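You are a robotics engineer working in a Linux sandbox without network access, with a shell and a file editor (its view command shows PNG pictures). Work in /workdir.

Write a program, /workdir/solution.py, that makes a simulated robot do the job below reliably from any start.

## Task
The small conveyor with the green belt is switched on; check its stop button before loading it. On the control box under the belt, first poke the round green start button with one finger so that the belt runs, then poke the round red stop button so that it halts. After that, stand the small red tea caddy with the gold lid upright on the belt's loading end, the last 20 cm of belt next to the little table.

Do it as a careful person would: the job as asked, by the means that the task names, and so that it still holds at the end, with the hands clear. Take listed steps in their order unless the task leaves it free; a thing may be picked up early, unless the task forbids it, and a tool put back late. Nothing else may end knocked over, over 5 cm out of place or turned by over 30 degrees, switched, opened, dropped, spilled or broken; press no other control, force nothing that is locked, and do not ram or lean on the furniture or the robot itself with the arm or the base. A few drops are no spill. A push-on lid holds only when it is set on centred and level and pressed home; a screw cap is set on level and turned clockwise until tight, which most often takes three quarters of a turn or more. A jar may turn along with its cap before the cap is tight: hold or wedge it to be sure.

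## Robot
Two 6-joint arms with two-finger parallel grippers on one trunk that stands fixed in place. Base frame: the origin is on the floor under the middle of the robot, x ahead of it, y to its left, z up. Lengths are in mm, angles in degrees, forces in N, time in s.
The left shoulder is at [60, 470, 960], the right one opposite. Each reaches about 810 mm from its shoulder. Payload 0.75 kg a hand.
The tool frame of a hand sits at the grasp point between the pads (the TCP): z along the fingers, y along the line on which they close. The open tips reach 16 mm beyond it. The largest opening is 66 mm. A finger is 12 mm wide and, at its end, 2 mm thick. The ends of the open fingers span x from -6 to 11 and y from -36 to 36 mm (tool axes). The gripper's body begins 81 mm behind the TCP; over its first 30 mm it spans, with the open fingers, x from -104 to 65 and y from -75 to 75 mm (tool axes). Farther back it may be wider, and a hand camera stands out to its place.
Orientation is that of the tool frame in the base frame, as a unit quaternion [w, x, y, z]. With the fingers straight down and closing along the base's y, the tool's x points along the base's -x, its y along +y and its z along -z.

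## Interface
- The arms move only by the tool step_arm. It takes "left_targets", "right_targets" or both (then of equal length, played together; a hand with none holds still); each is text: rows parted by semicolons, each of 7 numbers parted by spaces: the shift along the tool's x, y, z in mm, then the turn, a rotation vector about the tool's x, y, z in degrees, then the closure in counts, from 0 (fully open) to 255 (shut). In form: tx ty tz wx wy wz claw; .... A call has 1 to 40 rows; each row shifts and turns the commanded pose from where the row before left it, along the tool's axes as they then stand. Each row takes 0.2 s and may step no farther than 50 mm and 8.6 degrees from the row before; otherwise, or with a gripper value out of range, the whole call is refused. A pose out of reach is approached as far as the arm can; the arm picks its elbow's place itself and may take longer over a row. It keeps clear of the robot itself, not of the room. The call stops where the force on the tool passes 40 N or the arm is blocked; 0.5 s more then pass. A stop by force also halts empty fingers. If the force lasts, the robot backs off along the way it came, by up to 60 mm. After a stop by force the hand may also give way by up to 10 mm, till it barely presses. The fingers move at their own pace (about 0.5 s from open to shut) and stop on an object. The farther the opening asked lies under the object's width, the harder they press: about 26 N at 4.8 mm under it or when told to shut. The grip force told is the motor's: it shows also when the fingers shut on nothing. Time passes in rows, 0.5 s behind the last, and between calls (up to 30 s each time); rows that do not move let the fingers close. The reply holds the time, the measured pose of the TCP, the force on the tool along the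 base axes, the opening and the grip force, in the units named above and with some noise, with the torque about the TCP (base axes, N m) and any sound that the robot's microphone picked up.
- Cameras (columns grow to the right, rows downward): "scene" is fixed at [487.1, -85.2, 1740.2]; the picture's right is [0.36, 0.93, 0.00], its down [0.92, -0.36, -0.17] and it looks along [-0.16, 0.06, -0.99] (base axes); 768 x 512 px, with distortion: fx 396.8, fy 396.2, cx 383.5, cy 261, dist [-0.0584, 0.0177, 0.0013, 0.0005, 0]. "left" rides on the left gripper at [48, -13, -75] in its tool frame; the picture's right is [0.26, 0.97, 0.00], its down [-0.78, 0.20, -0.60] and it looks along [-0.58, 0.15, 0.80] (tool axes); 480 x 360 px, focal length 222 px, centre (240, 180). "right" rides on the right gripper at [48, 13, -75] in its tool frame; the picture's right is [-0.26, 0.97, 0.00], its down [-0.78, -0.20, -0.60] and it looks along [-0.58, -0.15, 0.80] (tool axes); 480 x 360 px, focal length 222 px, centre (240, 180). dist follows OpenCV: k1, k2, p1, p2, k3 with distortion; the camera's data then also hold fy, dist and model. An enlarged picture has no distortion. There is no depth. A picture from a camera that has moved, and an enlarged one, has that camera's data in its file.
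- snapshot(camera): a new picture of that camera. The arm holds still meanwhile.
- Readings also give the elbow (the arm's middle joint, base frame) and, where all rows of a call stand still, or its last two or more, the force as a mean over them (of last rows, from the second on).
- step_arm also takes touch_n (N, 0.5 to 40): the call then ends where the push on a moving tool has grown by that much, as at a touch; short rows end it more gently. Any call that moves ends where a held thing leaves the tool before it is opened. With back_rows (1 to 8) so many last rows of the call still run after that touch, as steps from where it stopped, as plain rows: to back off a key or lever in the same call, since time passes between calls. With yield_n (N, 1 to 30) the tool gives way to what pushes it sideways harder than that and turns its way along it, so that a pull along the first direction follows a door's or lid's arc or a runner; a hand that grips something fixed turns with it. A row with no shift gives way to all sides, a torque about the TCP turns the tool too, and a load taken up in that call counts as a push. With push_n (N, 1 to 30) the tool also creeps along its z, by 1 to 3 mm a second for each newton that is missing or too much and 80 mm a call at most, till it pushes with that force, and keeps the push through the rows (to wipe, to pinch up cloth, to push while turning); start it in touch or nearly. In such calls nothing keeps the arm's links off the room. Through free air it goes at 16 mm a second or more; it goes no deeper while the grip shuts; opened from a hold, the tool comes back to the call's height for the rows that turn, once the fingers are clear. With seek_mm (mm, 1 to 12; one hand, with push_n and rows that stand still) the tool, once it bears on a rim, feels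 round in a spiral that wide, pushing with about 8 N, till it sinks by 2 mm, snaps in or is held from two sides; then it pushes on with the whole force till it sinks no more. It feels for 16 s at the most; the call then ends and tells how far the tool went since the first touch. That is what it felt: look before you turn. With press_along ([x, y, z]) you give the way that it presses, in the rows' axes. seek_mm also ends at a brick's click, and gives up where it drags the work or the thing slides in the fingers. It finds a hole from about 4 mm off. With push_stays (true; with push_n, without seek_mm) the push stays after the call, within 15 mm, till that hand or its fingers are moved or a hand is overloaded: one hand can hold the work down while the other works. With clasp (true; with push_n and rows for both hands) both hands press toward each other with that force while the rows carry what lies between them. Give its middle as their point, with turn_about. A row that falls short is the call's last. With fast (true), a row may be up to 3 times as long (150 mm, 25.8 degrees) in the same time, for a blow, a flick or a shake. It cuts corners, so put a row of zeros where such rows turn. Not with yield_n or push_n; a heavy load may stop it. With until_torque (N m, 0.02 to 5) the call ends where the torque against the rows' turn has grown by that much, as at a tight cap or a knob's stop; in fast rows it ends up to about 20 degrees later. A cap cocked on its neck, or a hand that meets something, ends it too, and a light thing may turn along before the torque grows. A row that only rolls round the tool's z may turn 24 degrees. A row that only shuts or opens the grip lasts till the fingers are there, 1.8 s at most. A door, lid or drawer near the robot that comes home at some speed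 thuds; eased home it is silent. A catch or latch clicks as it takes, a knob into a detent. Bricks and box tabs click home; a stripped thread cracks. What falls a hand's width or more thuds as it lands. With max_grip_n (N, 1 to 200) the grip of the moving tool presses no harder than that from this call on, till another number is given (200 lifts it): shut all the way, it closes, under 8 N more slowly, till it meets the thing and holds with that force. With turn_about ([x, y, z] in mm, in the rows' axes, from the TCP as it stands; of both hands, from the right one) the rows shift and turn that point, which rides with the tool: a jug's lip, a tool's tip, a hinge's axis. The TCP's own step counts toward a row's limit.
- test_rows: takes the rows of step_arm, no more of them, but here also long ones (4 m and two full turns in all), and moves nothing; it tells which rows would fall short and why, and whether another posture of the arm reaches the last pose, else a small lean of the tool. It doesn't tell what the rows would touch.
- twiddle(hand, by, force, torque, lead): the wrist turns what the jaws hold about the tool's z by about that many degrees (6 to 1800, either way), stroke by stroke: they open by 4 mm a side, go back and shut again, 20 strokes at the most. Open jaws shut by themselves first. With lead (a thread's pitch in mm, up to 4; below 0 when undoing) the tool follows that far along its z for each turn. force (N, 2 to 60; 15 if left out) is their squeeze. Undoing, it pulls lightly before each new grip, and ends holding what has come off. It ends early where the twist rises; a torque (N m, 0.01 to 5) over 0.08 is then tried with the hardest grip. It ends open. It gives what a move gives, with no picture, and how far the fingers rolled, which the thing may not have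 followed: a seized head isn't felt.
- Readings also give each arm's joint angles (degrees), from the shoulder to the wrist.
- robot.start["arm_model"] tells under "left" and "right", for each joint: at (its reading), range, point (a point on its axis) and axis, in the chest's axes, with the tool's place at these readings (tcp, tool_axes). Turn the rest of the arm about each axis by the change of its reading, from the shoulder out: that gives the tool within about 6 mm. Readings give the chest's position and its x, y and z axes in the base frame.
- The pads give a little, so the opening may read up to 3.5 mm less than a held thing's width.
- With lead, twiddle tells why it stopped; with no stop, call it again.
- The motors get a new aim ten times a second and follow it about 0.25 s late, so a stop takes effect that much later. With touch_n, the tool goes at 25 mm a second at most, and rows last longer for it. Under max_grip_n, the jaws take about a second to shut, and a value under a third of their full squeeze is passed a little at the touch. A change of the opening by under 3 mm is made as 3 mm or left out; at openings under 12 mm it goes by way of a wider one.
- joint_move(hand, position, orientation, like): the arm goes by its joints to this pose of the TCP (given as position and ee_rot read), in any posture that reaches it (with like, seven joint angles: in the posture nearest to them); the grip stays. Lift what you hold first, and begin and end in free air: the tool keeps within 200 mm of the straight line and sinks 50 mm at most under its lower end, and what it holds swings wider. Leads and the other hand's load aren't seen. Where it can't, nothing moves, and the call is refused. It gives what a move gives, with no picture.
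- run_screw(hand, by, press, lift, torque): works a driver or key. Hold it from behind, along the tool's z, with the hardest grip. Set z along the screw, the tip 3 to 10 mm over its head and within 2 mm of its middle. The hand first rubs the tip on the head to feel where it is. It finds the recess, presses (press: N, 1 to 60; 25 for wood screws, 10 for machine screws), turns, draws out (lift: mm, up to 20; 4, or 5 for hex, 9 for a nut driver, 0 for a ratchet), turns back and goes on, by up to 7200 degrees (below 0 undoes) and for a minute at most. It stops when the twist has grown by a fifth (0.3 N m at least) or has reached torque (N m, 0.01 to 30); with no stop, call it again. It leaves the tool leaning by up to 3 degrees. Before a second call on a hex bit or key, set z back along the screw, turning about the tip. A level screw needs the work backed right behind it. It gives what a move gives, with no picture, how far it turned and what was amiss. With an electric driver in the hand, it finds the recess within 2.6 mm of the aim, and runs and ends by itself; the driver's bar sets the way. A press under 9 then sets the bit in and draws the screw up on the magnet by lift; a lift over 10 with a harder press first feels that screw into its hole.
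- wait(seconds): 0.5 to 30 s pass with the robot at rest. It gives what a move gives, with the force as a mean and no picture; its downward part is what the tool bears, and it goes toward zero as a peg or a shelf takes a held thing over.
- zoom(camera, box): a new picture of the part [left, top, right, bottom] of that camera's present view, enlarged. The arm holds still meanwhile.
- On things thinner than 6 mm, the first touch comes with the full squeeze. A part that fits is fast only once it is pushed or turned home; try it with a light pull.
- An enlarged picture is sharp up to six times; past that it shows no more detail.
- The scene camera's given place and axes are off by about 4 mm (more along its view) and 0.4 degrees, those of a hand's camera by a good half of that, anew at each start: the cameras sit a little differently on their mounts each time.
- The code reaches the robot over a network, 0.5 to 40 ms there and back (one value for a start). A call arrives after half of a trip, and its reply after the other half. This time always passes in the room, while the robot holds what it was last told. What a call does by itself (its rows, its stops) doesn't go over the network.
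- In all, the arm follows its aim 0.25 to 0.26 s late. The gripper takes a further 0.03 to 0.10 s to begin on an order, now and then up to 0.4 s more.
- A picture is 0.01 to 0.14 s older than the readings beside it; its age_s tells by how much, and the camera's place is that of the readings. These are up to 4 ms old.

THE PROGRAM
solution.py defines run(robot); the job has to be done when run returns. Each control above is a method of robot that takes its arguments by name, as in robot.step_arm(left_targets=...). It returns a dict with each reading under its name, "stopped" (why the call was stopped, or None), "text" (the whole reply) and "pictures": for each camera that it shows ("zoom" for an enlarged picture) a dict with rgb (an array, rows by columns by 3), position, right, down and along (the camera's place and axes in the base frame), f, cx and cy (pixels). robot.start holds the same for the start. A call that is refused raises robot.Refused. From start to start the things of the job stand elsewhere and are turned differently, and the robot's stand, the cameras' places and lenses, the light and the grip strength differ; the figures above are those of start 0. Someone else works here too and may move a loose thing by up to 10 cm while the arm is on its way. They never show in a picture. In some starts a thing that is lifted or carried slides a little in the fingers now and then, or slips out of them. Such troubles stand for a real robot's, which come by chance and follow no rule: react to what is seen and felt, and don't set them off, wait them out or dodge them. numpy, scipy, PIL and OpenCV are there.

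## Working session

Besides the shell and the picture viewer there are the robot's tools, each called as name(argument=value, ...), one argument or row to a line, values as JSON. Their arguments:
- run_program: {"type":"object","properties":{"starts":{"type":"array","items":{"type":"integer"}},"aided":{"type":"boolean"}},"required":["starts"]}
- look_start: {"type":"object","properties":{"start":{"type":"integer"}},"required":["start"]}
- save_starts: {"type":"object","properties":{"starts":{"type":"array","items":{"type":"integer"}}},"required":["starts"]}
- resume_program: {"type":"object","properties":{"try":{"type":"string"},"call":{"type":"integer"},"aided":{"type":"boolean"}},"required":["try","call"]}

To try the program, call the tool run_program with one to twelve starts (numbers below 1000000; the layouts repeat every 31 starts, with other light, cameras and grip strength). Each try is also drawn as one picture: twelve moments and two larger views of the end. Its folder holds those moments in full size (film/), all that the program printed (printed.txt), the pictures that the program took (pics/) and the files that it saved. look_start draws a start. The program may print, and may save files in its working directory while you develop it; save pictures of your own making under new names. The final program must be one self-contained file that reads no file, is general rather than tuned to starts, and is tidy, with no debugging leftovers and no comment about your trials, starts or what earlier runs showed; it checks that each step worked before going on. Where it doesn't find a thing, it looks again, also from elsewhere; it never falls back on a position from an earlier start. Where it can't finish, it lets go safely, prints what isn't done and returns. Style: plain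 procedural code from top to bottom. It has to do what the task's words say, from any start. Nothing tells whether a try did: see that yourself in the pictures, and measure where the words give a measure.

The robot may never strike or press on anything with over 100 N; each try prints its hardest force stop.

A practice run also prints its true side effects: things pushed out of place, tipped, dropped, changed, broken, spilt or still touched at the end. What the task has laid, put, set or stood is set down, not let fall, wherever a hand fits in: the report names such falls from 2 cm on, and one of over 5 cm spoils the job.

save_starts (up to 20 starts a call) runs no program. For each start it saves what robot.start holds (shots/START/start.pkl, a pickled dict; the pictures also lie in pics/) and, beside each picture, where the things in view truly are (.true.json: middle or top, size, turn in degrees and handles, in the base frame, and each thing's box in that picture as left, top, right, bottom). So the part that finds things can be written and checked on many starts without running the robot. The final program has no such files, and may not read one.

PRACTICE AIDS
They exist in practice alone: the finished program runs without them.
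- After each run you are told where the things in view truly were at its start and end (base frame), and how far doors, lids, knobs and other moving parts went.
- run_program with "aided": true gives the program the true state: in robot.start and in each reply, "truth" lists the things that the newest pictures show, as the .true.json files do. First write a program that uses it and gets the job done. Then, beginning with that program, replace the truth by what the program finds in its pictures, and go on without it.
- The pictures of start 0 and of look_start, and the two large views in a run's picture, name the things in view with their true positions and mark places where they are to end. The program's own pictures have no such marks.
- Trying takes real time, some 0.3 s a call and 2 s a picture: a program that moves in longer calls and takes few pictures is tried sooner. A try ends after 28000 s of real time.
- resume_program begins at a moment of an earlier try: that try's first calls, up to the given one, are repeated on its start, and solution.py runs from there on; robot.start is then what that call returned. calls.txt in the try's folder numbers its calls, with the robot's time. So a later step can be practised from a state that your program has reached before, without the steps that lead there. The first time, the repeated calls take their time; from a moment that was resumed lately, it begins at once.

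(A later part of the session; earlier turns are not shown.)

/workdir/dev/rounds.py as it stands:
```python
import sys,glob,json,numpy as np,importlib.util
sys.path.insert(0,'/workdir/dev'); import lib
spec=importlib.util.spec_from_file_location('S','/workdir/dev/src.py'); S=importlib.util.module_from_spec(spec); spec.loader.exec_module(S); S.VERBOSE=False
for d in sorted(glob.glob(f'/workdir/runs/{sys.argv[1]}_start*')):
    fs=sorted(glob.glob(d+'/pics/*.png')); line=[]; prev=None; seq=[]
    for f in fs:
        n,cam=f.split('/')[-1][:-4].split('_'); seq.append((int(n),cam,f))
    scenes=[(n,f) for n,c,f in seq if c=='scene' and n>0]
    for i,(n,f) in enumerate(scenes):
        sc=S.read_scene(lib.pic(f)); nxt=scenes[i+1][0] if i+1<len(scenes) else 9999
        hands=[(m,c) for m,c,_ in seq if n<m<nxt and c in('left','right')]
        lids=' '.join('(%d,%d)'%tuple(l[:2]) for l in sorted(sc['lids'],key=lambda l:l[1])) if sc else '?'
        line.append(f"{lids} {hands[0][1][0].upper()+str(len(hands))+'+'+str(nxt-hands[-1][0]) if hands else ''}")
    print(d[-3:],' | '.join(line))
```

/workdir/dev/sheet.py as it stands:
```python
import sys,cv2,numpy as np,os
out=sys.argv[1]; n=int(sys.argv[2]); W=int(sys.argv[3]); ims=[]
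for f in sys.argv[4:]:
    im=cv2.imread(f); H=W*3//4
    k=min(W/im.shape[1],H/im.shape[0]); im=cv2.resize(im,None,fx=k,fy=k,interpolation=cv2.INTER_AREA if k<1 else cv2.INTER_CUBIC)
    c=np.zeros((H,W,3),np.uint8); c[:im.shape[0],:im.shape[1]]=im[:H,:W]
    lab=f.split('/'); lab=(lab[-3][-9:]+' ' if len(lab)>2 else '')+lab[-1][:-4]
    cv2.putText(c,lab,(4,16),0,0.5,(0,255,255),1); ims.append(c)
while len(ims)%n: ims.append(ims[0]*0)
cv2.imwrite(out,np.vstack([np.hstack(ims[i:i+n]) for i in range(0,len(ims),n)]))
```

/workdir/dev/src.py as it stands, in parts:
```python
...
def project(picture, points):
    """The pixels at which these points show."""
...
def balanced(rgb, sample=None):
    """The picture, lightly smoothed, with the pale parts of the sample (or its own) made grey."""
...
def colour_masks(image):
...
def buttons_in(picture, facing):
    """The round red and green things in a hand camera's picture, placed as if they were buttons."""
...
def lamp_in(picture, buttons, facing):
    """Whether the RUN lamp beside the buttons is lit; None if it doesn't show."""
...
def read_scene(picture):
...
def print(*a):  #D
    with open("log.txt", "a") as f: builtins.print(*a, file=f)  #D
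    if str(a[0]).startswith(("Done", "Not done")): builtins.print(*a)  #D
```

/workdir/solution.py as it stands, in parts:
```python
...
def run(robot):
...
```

run_program(
  starts=[391,392,393,394,395,396,397,398,399,400],
)

```text
start 391: the program ran to its end; ended at 186 s after 197 calls; force stops 0; side effects: none; picture: runs/029_start391/film.png
truly, at the start (base frame, mm): date coder start button middle [468.0, -150.0, 708.0], slid to -0.0 (shut 0.0, open 5.0); date coder stop button middle [468.0, -200.0, 708.0], slid to -0.0 (shut 0.0, open 5.0); small tea caddy middle [366.0, 261.0, 818.0], turned 62.0 degrees; date coder infeed top [670.0, -120.0, 800.0], turned -90.0 degrees; small tea caddy middle [382.0, 350.0, 818.0], turned 90.0 degrees; date coder power switch middle [463.0, -80.0, 700.0], turned to 90.0 degrees (shut 0.0, open 90.0); packed tea box middle [730.0, 210.0, 830.0], turned -177.0 degrees
truly, at the end (base frame, mm): date coder start button middle [468.0, -150.0, 708.0], slid to -0.0 (shut 0.0, open 5.0); date coder stop button middle [468.0, -200.0, 708.0], slid to -0.0 (shut 0.0, open 5.0); small tea caddy middle [643.0, -93.0, 818.0], turned 14.0 degrees; date coder infeed top [670.0, -120.0, 800.0], turned -90.0 degrees; small tea caddy middle [382.0, 350.0, 818.0], turned 90.0 degrees; ink cartridge middle [480.0, -660.0, 832.0], turned -90.0 degrees
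truly, parts that move: date coder start button slides from 0 (shut) to 5 (open) mm: -0 at the start, -0 to 5 on the way, -0 at the end; date coder stop button slides from 0 (shut) to 5 (open) mm: -0 at the start, -0 to 5 on the way, -0 at the end; date coder power switch turns from 0 (shut) to 90 (open) degrees: 90 at the start, 90 to 90 on the way, 90 at the end
Done: the belt ran and stopped, and the red caddy stands on its loading end.

start 392: the program ran to its end; ended at 194 s after 201 calls; force stops 0; side effects: none; picture: runs/029_start392/film.png
truly, at the start (base frame, mm): date coder start button middle [468.0, -150.0, 708.0], slid to -0.0 (shut 0.0, open 5.0); date coder stop button middle [468.0, -200.0, 708.0], slid to -0.0 (shut 0.0, open 5.0); small tea caddy middle [624.0, 160.0, 818.0], turned 95.0 degrees; date coder infeed top [670.0, -120.0, 800.0], turned -90.0 degrees; date coder power switch middle [463.0, -80.0, 700.0], turned to 90.0 degrees (shut 0.0, open 90.0); small tea caddy middle [548.0, 350.0, 818.0], turned 90.0 degrees; ink cartridge middle [480.0, -660.0, 832.0], turned -90.0 degrees; packed tea box middle [730.0, 210.0, 830.0], turned -177.0 degrees
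truly, at the end (base frame, mm): date coder start button middle [468.0, -150.0, 708.0], slid to -0.0 (shut 0.0, open 5.0); date coder stop button middle [468.0, -200.0, 708.0], slid to -0.0 (shut 0.0, open 5.0); small tea caddy middle [636.0, -97.0, 818.0], turned 41.0 degrees; date coder infeed top [670.0, -120.0, 800.0], turned -90.0 degrees; ink cartridge middle [480.0, -660.0, 832.0], turned -90.0 degrees; small tea caddy middle [548.0, 350.0, 818.0], turned 90.0 degrees
truly, parts that move: date coder start button slides from 0 (shut) to 5 (open) mm: -0 at the start, -0 to 5 on the way, -0 at the end; date coder stop button slides from 0 (shut) to 5 (open) mm: -0 at the start, -0 to 5 on the way, -0 at the end; date coder power switch turns from 0 (shut) to 90 (open) degrees: 90 at the start, 90 to 90 on the way, 90 at the end
Done: the belt ran and stopped, and the red caddy stands on its loading end.

start 393: the program ran to its end; ended at 137 s after 141 calls; force stops 0; side effects: none; picture: runs/029_start393/film.png
truly, at the start (base frame, mm): date coder start button middle [418.0, -150.0, 708.0], slid to -0.0 (shut 0.0, open 5.0); date coder stop button middle [418.0, -200.0, 708.0], slid to -0.0 (shut 0.0, open 5.0); small tea caddy middle [384.0, 329.0, 818.0], turned 80.0 degrees; date coder infeed top [620.0, -120.0, 800.0], turned -90.0 degrees; date coder power switch middle [413.0, -80.0, 700.0], turned to 90.0 degrees (shut 0.0, open 90.0); small tea caddy middle [440.0, 413.0, 818.0], turned 90.0 degrees; packed tea box middle [680.0, 210.0, 830.0], turned -177.0 degrees; packed tea box middle [680.0, 325.0, 830.0], turned -180.0 degrees
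truly, at the end (base frame, mm): date coder start button middle [418.0, -150.0, 708.0], slid to -0.0 (shut 0.0, open 5.0); date coder stop button middle [418.0, -200.0, 708.0], slid to -0.0 (shut 0.0, open 5.0); small tea caddy middle [640.0, -97.0, 818.0], turned 24.0 degrees; date coder infeed top [620.0, -120.0, 800.0], turned -90.0 degrees; small tea caddy middle [440.0, 413.0, 818.0], turned 90.0 degrees; ink cartridge middle [430.0, -660.0, 832.0], turned -90.0 degrees; packed tea box middle [680.0, 555.0, 830.0], turned 177.0 degrees; packed tea box middle [680.0, 440.0, 830.0], turned -177.0 degrees
truly, parts that move: date coder start button slides from 0 (shut) to 5 (open) mm: -0 at the start, -0 to 5 on the way, -0 at the end; date coder stop button slides from 0 (shut) to 5 (open) mm: -0 at the start, -0 to 5 on the way, -0 at the end; date coder power switch turns from 0 (shut) to 90 (open) degrees: 90 at the start, 90 to 90 on the way, 90 at the end
Done: the belt ran and stopped, and the red caddy stands on its loading end.

start 394: the program ran to its end; ended at 143 s after 146 calls; force stops 0; side effects: none; picture: runs/029_start394/film.png
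truly, at the start (base frame, mm): date coder start button middle [468.0, -150.0, 708.0], slid to -0.0 (shut 0.0, open 5.0); date coder stop button middle [468.0, -200.0, 708.0], slid to -0.0 (shut 0.0, open 5.0); small tea caddy middle [550.0, 264.0, 818.0], turned 171.0 degrees; date coder infeed top [670.0, -120.0, 800.0], turned -90.0 degrees; date coder power switch middle [463.0, -80.0, 700.0], turned to 90.0 degrees (shut 0.0, open 90.0); small tea caddy middle [562.0, 350.0, 818.0], turned 90.0 degrees; packed tea box middle [730.0, 210.0, 830.0], turned -177.0 degrees
truly, at the end (base frame, mm): date coder start button middle [468.0, -150.0, 708.0], slid to -0.0 (shut 0.0, open 5.0); date coder stop button middle [468.0, -200.0, 708.0], slid to -0.0 (shut 0.0, open 5.0); small tea caddy middle [635.0, -94.0, 818.0], turned 121.0 degrees; date coder infeed top [670.0, -120.0, 800.0], turned -90.0 degrees; ink cartridge middle [480.0, -660.0, 832.0], turned -90.0 degrees; small tea caddy middle [562.0, 350.0, 818.0], turned 90.0 degrees
truly, parts that move: date coder start button slides from 0 (shut) to 5 (open) mm: -0 at the start, -0 to 5 on the way, -0 at the end; date coder stop button slides from 0 (shut) to 5 (open) mm: -0 at the start, -0 to 5 on the way, -0 at the end; date coder power switch turns from 0 (shut) to 90 (open) degrees: 90 at the start, 90 to 90 on the way, 90 at the end
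Done: the belt ran and stopped, and the red caddy stands on its loading end.

start 395: the program ran to its end; ended at 141 s after 142 calls; force stops 0; side effects: none; picture: runs/029_start395/film.png
truly, at the start (base frame, mm): date coder start button middle [418.0, -150.0, 708.0], slid to -0.0 (shut 0.0, open 5.0); date coder stop button middle [418.0, -200.0, 708.0], slid to -0.0 (shut 0.0, open 5.0); small tea caddy middle [445.0, 283.0, 818.0], turned 152.0 degrees; date coder infeed top [620.0, -120.0, 800.0], turned -90.0 degrees; ink cartridge middle [430.0, -660.0, 832.0], turned -90.0 degrees; date coder power switch middle [413.0, -80.0, 700.0], turned to 90.0 degrees (shut 0.0, open 90.0)
truly, at the end (base frame, mm): date coder start button middle [418.0, -150.0, 708.0], slid to -0.0 (shut 0.0, open 5.0); date coder stop button middle [418.0, -200.0, 708.0], slid to -0.0 (shut 0.0, open 5.0); small tea caddy middle [636.0, -90.0, 818.0], turned 104.0 degrees; date coder infeed top [620.0, -120.0, 800.0], turned -90.0 degrees; small tea caddy middle [440.0, 436.0, 818.0], turned 90.0 degrees; ink cartridge middle [430.0, -660.0, 832.0], turned -90.0 degrees; packed tea box middle [680.0, 440.0, 830.0], turned -177.0 degrees
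truly, parts that move: date coder start button slides from 0 (shut) to 5 (open) mm: -0 at the start, -0 to 5 on the way, -0 at the end; date coder stop button slides from 0 (shut) to 5 (open) mm: -0 at the start, -0 to 5 on the way, -0 at the end; date coder power switch turns from 0 (shut) to 90 (open) degrees: 90 at the start, 90 to 90 on the way, 90 at the end
Done: the belt ran and stopped, and the red caddy stands on its loading end.

start 396: the program ran to its end; ended at 100 s after 104 calls; force stops 0; side effects: none; picture: runs/029_start396/film.png
truly, at the start (base frame, mm): date coder start button middle [418.0, -200.0, 708.0], slid to -0.0 (shut 0.0, open 5.0); date coder stop button middle [418.0, -250.0, 708.0], slid to -0.0 (shut 0.0, open 5.0); small tea caddy middle [407.0, 134.0, 818.0], turned 9.0 degrees; date coder infeed top [620.0, -170.0, 800.0], turned -90.0 degrees; small tea caddy middle [440.0, 264.0, 818.0], turned 90.0 degrees; date coder power switch middle [413.0, -130.0, 700.0], turned to 90.0 degrees (shut 0.0, open 90.0); ink cartridge middle [430.0, -710.0, 832.0], turned -90.0 degrees; packed tea box middle [680.0, 160.0, 830.0], turned -177.0 degrees; packed tea box middle [680.0, 275.0, 830.0], turned -180.0 degrees
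truly, at the end (base frame, mm): date coder start button middle [418.0, -200.0, 708.0], slid to -0.0 (shut 0.0, open 5.0); date coder stop button middle [418.0, -250.0, 708.0], slid to -0.0 (shut 0.0, open 5.0); small tea caddy middle [634.0, -141.0, 818.0], turned -17.0 degrees; date coder infeed top [620.0, -170.0, 800.0], turned -90.0 degrees; ink cartridge middle [430.0, -710.0, 832.0], turned -90.0 degrees; small tea caddy middle [440.0, 264.0, 818.0], turned 90.0 degrees; packed tea box middle [680.0, 505.0, 830.0], turned 177.0 degrees
truly, parts that move: date coder start button slides from 0 (shut) to 5 (open) mm: -0 at the start, -0 to 5 on the way, -0 at the end; date coder stop button slides from 0 (shut) to 5 (open) mm: -0 at the start, -0 to 5 on the way, -0 at the end; date coder power switch turns from 0 (shut) to 90 (open) degrees: 90 at the start, 90 to 90 on the way, 90 at the end
Done: the belt ran and stopped, and the red caddy stands on its loading end.

start 397: the program ran to its end; ended at 150 s after 157 calls; force stops 0; side effects: none; picture: runs/029_start397/film.png
truly, at the start (base frame, mm): date coder start button middle [419.0, -200.0, 708.0], slid to -0.0 (shut 0.0, open 5.0); date coder stop button middle [419.0, -250.0, 708.0], slid to -0.0 (shut 0.0, open 5.0); small tea caddy middle [377.0, 359.0, 818.0], turned 3.0 degrees; date coder infeed top [620.0, -170.0, 800.0], turned -90.0 degrees; date coder power switch middle [413.0, -130.0, 700.0], turned to 90.0 degrees (shut 0.0, open 90.0)
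truly, at the end (base frame, mm): date coder start button middle [419.0, -200.0, 708.0], slid to -0.0 (shut 0.0, open 5.0); date coder stop button middle [419.0, -250.0, 708.0], slid to -0.0 (shut 0.0, open 5.0); small tea caddy middle [630.0, -142.0, 818.0], turned -62.0 degrees; date coder infeed top [620.0, -170.0, 800.0], turned -90.0 degrees; small tea caddy middle [440.0, 403.0, 818.0], turned 90.0 degrees; ink cartridge middle [430.0, -710.0, 832.0], turned -90.0 degrees; packed tea box middle [680.0, 505.0, 830.0], turned 177.0 degrees
truly, parts that move: date coder start button slides from 0 (shut) to 5 (open) mm: -0 at the start, -0 to 5 on the way, -0 at the end; date coder stop button slides from 0 (shut) to 5 (open) mm: -0 at the start, -0 to 5 on the way, -0 at the end; date coder power switch turns from 0 (shut) to 90 (open) degrees: 90 at the start, 90 to 90 on the way, 90 at the end
Done: the belt ran and stopped, and the red caddy stands on its loading end.

start 398: the program ran to its end; ended at 149 s after 159 calls; force stops 0; side effects: none; picture: runs/029_start398/film.png
truly, at the start (base frame, mm): date coder start button middle [468.0, -150.0, 708.0], slid to -0.0 (shut 0.0, open 5.0); date coder stop button middle [468.0, -200.0, 708.0], slid to -0.0 (shut 0.0, open 5.0); small tea caddy middle [455.0, 242.0, 818.0], turned 57.0 degrees; date coder infeed top [670.0, -120.0, 800.0], turned -90.0 degrees; date coder power switch middle [463.0, -80.0, 700.0], turned to 90.0 degrees (shut 0.0, open 90.0); packed tea box middle [730.0, 210.0, 830.0], turned -177.0 degrees
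truly, at the end (base frame, mm): date coder start button middle [468.0, -150.0, 708.0], slid to -0.0 (shut 0.0, open 5.0); date coder stop button middle [468.0, -200.0, 708.0], slid to -0.0 (shut 0.0, open 5.0); small tea caddy middle [640.0, -90.0, 818.0], turned 17.0 degrees; date coder infeed top [670.0, -120.0, 800.0], turned -90.0 degrees; small tea caddy middle [490.0, 462.0, 818.0], turned 90.0 degrees; ink cartridge middle [480.0, -660.0, 832.0], turned -90.0 degrees
truly, parts that move: date coder start button slides from 0 (shut) to 5 (open) mm: -0 at the start, -0 to 5 on the way, -0 at the end; date coder stop button slides from 0 (shut) to 5 (open) mm: -0 at the start, -0 to 5 on the way, -0 at the end; date coder power switch turns from 0 (shut) to 90 (open) degrees: 90 at the start, 90 to 90 on the way, 90 at the end
Done: the belt ran and stopped, and the red caddy stands on its loading end.

start 399: the program ran to its end; ended at 88 s after 94 calls; force stops 0; side effects: none; picture: runs/029_start399/film.png
truly, at the start (base frame, mm): date coder start button middle [418.0, -200.0, 708.0], slid to -0.0 (shut 0.0, open 5.0); date coder stop button middle [418.0, -250.0, 708.0], slid to -0.0 (shut 0.0, open 5.0); small tea caddy middle [407.0, 92.0, 818.0], turned -100.0 degrees; date coder infeed top [620.0, -170.0, 800.0], turned -90.0 degrees; date coder power switch middle [413.0, -130.0, 700.0], turned to 90.0 degrees (shut 0.0, open 90.0); small tea caddy middle [405.0, 300.0, 818.0], turned 90.0 degrees; packed tea box middle [680.0, 160.0, 830.0], turned -177.0 degrees; packed tea box middle [680.0, 275.0, 830.0], turned -180.0 degrees
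truly, at the end (base frame, mm): date coder start button middle [418.0, -200.0, 708.0], slid to -0.0 (shut 0.0, open 5.0); date coder stop button middle [418.0, -250.0, 708.0], slid to -0.0 (shut 0.0, open 5.0); small tea caddy middle [631.0, -143.0, 818.0], turned -129.0 degrees; date coder infeed top [620.0, -170.0, 800.0], turned -90.0 degrees; ink cartridge middle [430.0, -710.0, 832.0], turned -90.0 degrees; small tea caddy middle [405.0, 300.0, 818.0], turned 90.0 degrees; packed tea box middle [680.0, 505.0, 830.0], turned 177.0 degrees
truly, parts that move: date coder start button slides from 0 (shut) to 5 (open) mm: -0 at the start, -0 to 5 on the way, -0 at the end; date coder stop button slides from 0 (shut) to 5 (open) mm: -0 at the start, -0 to 5 on the way, -0 at the end; date coder power switch turns from 0 (shut) to 90 (open) degrees: 90 at the start, 90 to 90 on the way, 90 at the end
Done: the belt ran and stopped, and the red caddy stands on its loading end.

start 400: the program ran to its end; ended at 164 s after 173 calls; force stops 0; side effects: none; picture: runs/029_start400/film.png
truly, at the start (base frame, mm): date coder start button middle [468.0, -150.0, 708.0], slid to -0.0 (shut 0.0, open 5.0); date coder stop button middle [468.0, -200.0, 708.0], slid to -0.0 (shut 0.0, open 5.0); small tea caddy middle [411.0, 196.0, 818.0], turned 117.0 degrees; date coder infeed top [670.0, -120.0, 800.0], turned -90.0 degrees; date coder power switch middle [463.0, -80.0, 700.0], turned to 90.0 degrees (shut 0.0, open 90.0); small tea caddy middle [490.0, 300.0, 818.0], turned 90.0 degrees; packed tea box middle [730.0, 210.0, 830.0], turned -177.0 degrees
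truly, at the end (base frame, mm): date coder start button middle [468.0, -150.0, 708.0], slid to -0.0 (shut 0.0, open 5.0); date coder stop button middle [468.0, -200.0, 708.0], slid to -0.0 (shut 0.0, open 5.0); small tea caddy middle [657.0, -91.0, 818.0], turned 81.0 degrees; date coder infeed top [670.0, -120.0, 800.0], turned -90.0 degrees; ink cartridge middle [480.0, -660.0, 832.0], turned -90.0 degrees; small tea caddy middle [490.0, 300.0, 818.0], turned 90.0 degrees
truly, parts that move: date coder start button slides from 0 (shut) to 5 (open) mm: -0 at the start, -0 to 5 on the way, -0 at the end; date coder stop button slides from 0 (shut) to 5 (open) mm: -0 at the start, -0 to 5 on the way, -0 at the end; date coder power switch turns from 0 (shut) to 90 (open) degrees: 90 at the start, 90 to 90 on the way, 90 at the end
Done: the belt ran and stopped, and the red caddy stands on its loading end.
```

```bash
cd /workdir && python3 dev/rounds.py 028; python3 dev/rounds.py 029; cat > /tmp/t4.py <<'E'
import sys,glob,numpy as np,importlib.util,cv2
sys.path.insert(0,'/workdir/dev'); import lib
spec=importlib.util.spec_from_file_location('S','/workdir/dev/src.py'); S=importlib.util.module_from_spec(spec); spec.loader.exec_module(S); S.VERBOSE=False
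tiles=[]
for d in sorted(glob.glob('/workdir/runs/02[789]_start*')):
    seq=[(int(f.split('/')[-1][:3]),f.split('/')[-1][4:-4],f) for f in sorted(glob.glob(d+'/pics/*.png'))]
    scenes=[(n,f) for n,c,f in seq if c=='scene' and n>0]
    sc=S.read_scene(lib.pic(scenes[0][1])); belt=sc['belt']; facing=-belt['across']; lamps=''
    for n,c,f in seq:
        if c=='right' and scenes[0][0]<n<scenes[1][0]:
            p=lib.pic(f); b=S.buttons_in(p,facing)
            pr=[dict(green=g,red=r) for g in b['green'] for r in b['red'] if 30<np.linalg.norm(g-r)<75 and abs(g[2]-r[2])<15]
            l=S.lamp_in(p,pr[0],facing) if pr else None
            lamps+={True:'1',False:'0',None:'.'}[l]
    kept=[]
    for i,(n,f) in enumerate(scenes[1:-1],1):
        hs=[(m,g) for m,c,g in seq if n<m<scenes[i+1][0] and c in('left','right')]
        if len(hs)>=7:
            a,b=lib.pic(hs[-2][1]),lib.pic(hs[-1][1])
            box=np.zeros((360,480),bool); box[60:200,150:310]=True
            A=S.colour_masks(S.balanced(a['rgb']))['red']&box; B=S.colour_masks(S.balanced(b['rgb']))['red']
            kept.append('%s%.2f'%(hs[-1][1].split('_')[-1][0].upper(),(A&B).sum()/A.sum()))
    last=lib.pic(scenes[-1][1]); e=S.read_scene(last); lid=min(e['lids'],key=lambda l:l[1])
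    print(d[-3:],'lamp',lamps,'from end %d'%((lid-e['belt']['end'])@e['belt']['along']),kept)
    c=S.project(last,lid).astype(int); im=cv2.copyMakeBorder(last['rgb'],100,100,100,100,0)[c[1]+20:c[1]+180,c[0]+20:c[0]+180][...,::-1].copy()
    cv2.putText(im,d[-3:],(3,14),0,.5,(0,255,255),1); tiles.append(im)
while len(tiles)%8: tiles.append(tiles[0]*0)
cv2.imwrite('/tmp/s.png',np.vstack([np.hstack(tiles[i:i+8]) for i in range(0,len(tiles),8)]))
E
python3 /tmp/t4.py
```

```text
382 (398,110) R8+3 | (398,110) R7+27 | (636,-141) 
383 (391,233) (491,391) R8+4 | (391,233) (491,391) L7+22 | (394,122) (491,391) R7+30 | (638,-98) (491,392) 
384 (465,212) R8+4 | (465,212) L7+23 | (334,191) R7+28 | (624,-35) 
385 (526,102) (435,249) R8+4 | (526,102) (435,249) L7+26 | (449,86) (435,249) R7+27 | (625,-141) (435,249) 
386 (421,258) (430,382) R8+3 | (419,257) (429,382) L7+21 | (459,81) (429,382) R7+28 | (629,-146) (430,381) 
387 (373,168) R9+4 | (373,168) R7+7 | (365,160) R3+6 | (428,167) L7+21 | (388,131) R7+31 | (644,-100) 
388 (388,228) (498,408) R8+4 | (388,228) (498,408) L7+20 | (392,142) (498,408) R3+6 | (445,149) (498,408) L7+22 | (394,142) (498,408) R7+28 | (654,-87) (498,408) 
389 (569,403) (493,528) R8+4 | (570,403) (493,528) L7+7 | (542,309) (492,528) L7+25 | (396,135) (493,528) R7+31 | (639,-82) (493,528) 
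390 (446,222) (512,295) R8+3 | (446,222) (512,295) L4+5 | (408,268) (512,295) L7+21 | (460,79) (512,295) R7+28 | (635,-152) (512,295) 
391 (371,257) (387,345) R8+3 | (371,257) (387,345) L7+19 | (393,134) (387,345) R3+6 | (486,169) (387,345) L7+23 | (396,132) (387,345) R7+31 | (642,-96) (387,345) 
392 (627,154) (549,344) R8+4 | (627,154) (549,344) L7+26 | (395,123) (550,343) R3+6 | (455,155) (549,344) L7+23 | (395,116) (549,344) R7+29 | (638,-101) (550,343) 
393 (377,332) (434,416) R8+4 | (377,332) (434,416) L7+22 | (358,150) (434,416) R7+27 | (632,-90) (434,416) 
394 (554,254) (565,339) R8+3 | (554,254) (565,339) L7+26 | (399,123) (565,339) R7+32 | (640,-102) (565,339) 
395 (438,278) R8+3 | (438,278) L7+21 | (375,133) R7+29 | (627,-92) 
396 (405,138) R10+4 | (405,138) R7+27 | (629,-134) 
397 (367,359) (429,403) R8+4 | (367,359) (429,404) L4+5 | (429,404) (368,436) L7+27 | (454,97) (429,404) R7+27 | (620,-138) (429,404) 
398 (446,238) (481,456) R8+4 | (446,238) (481,456) L4+5 | (372,226) (481,456) L7+20 | (378,133) (481,456) R7+30 | (631,-94) (481,456) 
399 (407,86) (407,291) R8+4 | (407,86) (407,291) R7+27 | (631,-144) (407,291) 
400 (420,200) (499,305) R8+4 | (420,200) (498,304) L7+21 | (403,136) (498,304) R7+9 | (432,132) (499,305) R7+30 | (667,-88) (498,304) 
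370 lamp 00..1110 from end 120 ['L1.00', 'L1.00', 'R0.99']
371 lamp 00.....110 from end 118 ['R0.99']
372 lamp 00..1110 from end 109 ['L1.00', 'R0.99']
373 lamp 00..1110 from end 118 ['L0.99', 'R0.96']
374 lamp 00..1110 from end 112 ['L0.96', 'R0.92']
375 lamp 00..1110 from end 116 ['L0.99', 'R0.98']
376 lamp 000.1.10 from end 121 ['L0.74', 'R0.98']
377 lamp 00..1110 from end 114 ['L1.00', 'R0.99']
378 lamp 000.1110 from end 115 ['R0.99']
379 lamp 000..11.0 from end 112 ['L1.00', 'R0.93']
380 lamp 00..1110 from end 118 ['L0.71', 'R0.53', 'R0.99']
381 lamp 00..1110 from end 119 ['L1.00', 'R0.97']
382 lamp 00..1110 from end 111 ['R0.99']
383 lamp 00..1110 from end 112 ['L1.00', 'R0.99']
384 lamp 000.1110 from end 119 ['L0.93', 'R0.91']
385 lamp 00..1110 from end 118 ['L1.00', 'R0.99']
386 lamp 00..1110 from end 114 ['L1.00', 'R0.99']
387 lamp 000..1..0 from end 120 ['R0.00', 'L0.99', 'R0.90']
388 lamp 00..1110 from end 119 ['L0.99', 'L0.99', 'R1.00']
389 lamp 00..1110 from end 112 ['L1.00', 'L0.98', 'R1.00']
390 lamp 000.1110 from end 118 ['L0.99', 'R0.99']
391 lamp 00..1110 from end 115 ['L0.99', 'L1.00', 'R0.99']
392 lamp 000.1110 from end 119 ['L0.96', 'L1.00', 'R0.92']
393 lamp 00..1110 from end 120 ['L1.00', 'R1.00']
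394 lamp 00..1110 from end 116 ['L1.00', 'R0.97']
395 lamp 00..1110 from end 114 ['L1.00', 'R0.96']
396 lamp 00....1..0 from end 118 ['R0.96']
397 lamp 00..1110 from end 114 ['L1.00', 'R0.99']
398 lamp 00..1110 from end 116 ['L1.00', 'R1.00']
399 lamp 00..1.10 from end 114 ['R0.98']
400 lamp 00..1110 from end 118 ['L0.98', 'R0.99', 'R0.99']
```

View /tmp/s.png

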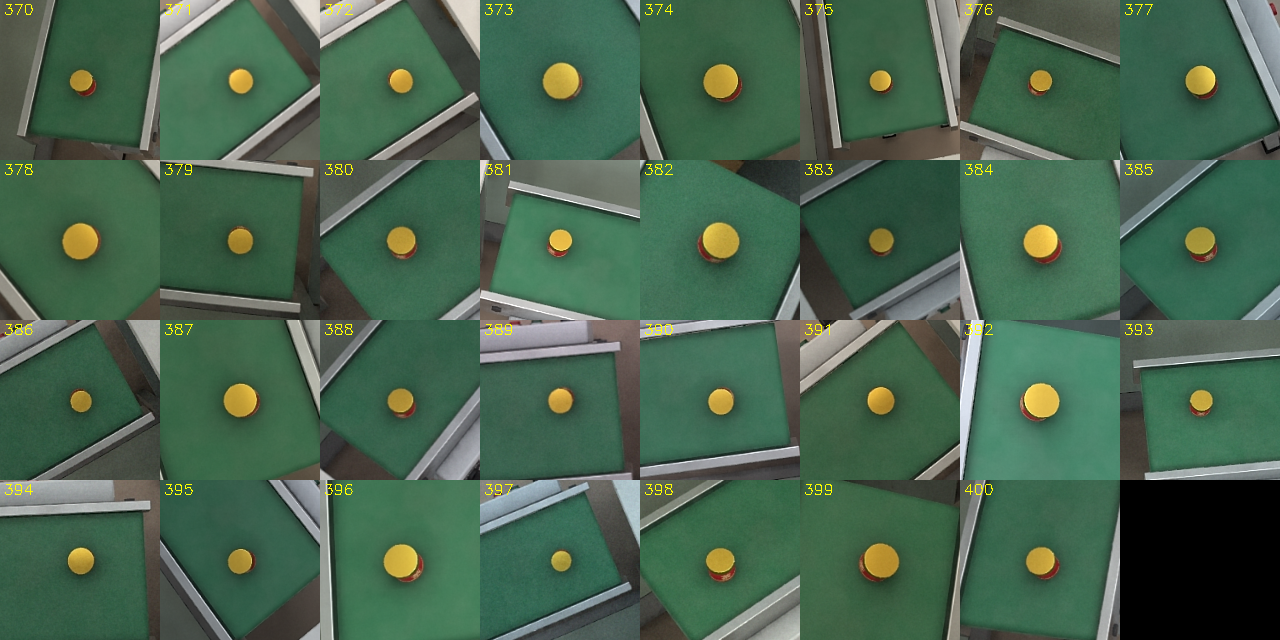

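```bash
cd /workdir && python3 - <<'E'
import glob,subprocess
fs=[]
for d,k in (('028_start387',1),('028_start389',1),('029_start400',2)):
    seq=[(int(f.split('/')[-1][:3]),f.split('/')[-1][4:-4],f) for f in sorted(glob.glob(f'runs/{d}/pics/*.png'))]
    sc=[(n,f) for n,c,f in seq if c=='scene' and n>0]
    hs=[f for n,c,f in seq if sc[k][0]<n<sc[k+1][0] and c in('left','right')]
    fs+=[hs[-2],hs[-1],sc[k][1],sc[k+1][1]]
subprocess.run(['python3','dev/sheet.py','/tmp/s.png','4','380']+fs)
E
cmp solution.py dev/final_027.py && echo same; grep -n "open(\|pickle\|truth\|#D\|sleep" solution.py; grep -n "#" solution.py | grep -v "# ---" | cut -c1-130
```

```text
same
12:# The robot.
16:EASY_REACH, FULL_REACH = 538.0, 585.0         # shoulder to wrist; a straighter elbow reads large forces
17:CARRY_REACH = 565.0                           # shoulder to wrist, at most, on the way with the caddy
18:HANDY_REACH = 680.0                           # shoulder to caddy, level, where the hands pass it on
19:HAND_LENGTH = 200.0                           # wrist to TCP
20:FINGERTIP = np.array([-6.0, -34.0, 16.0])     # leading corner of the finger that pokes (tool axes)
26:# The things' sizes.
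27:BENCH_HEIGHT = 800.0                          # for rough places only; eye and touch find the rest
30:GRIP_DEPTH = 10.0                             # the TCP goes this far under the top of the lid
31:LIFT = 32.0                                   # the caddy is carried low, just clear of the belt's rails
36:# The plan view that is made of the fixed camera's picture: rows run along x, columns along y.
```

View /tmp/s.png

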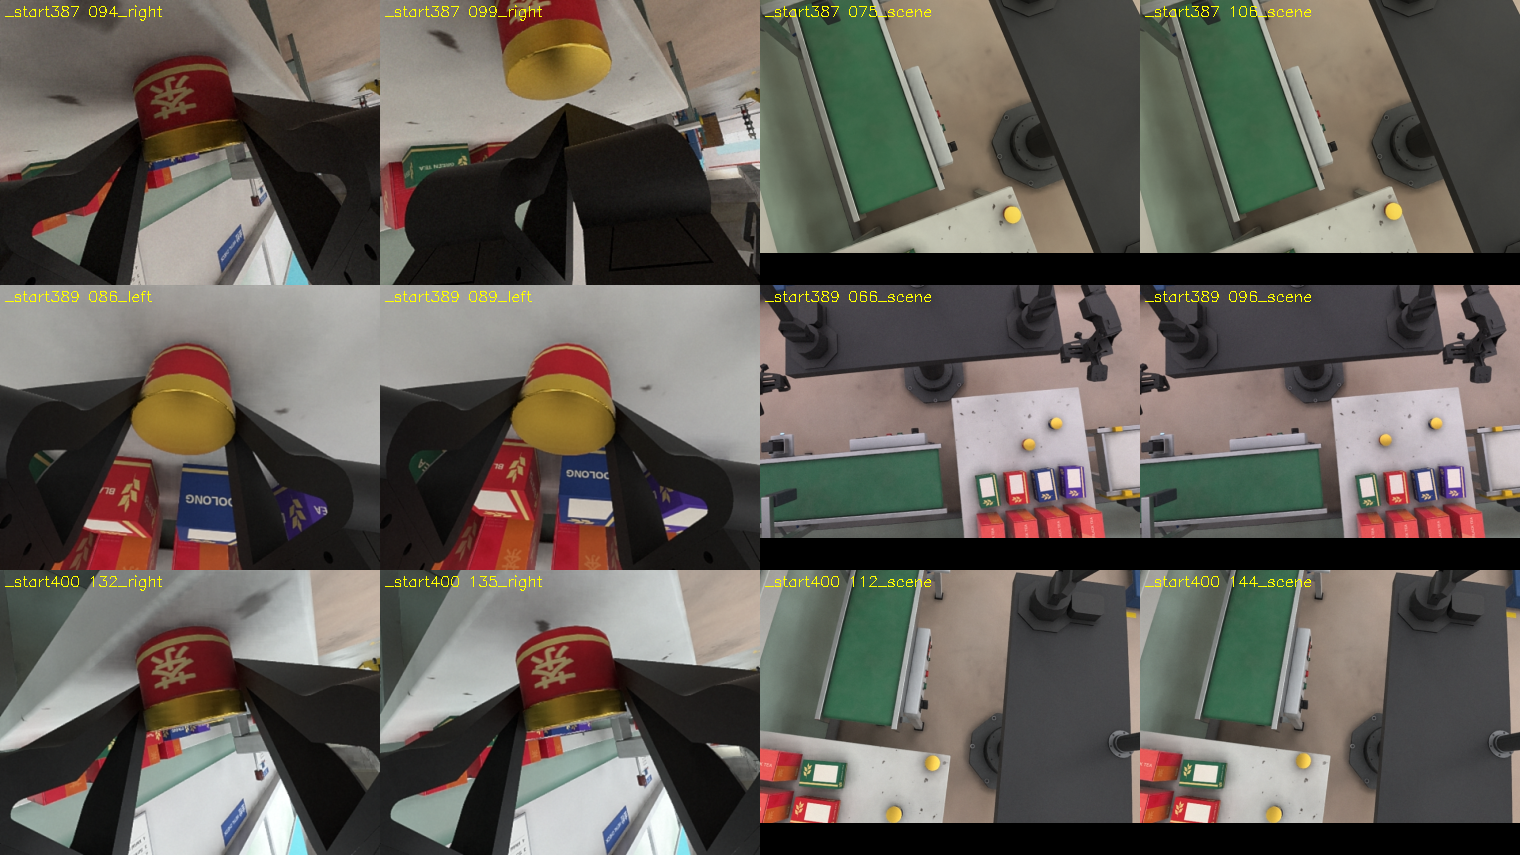

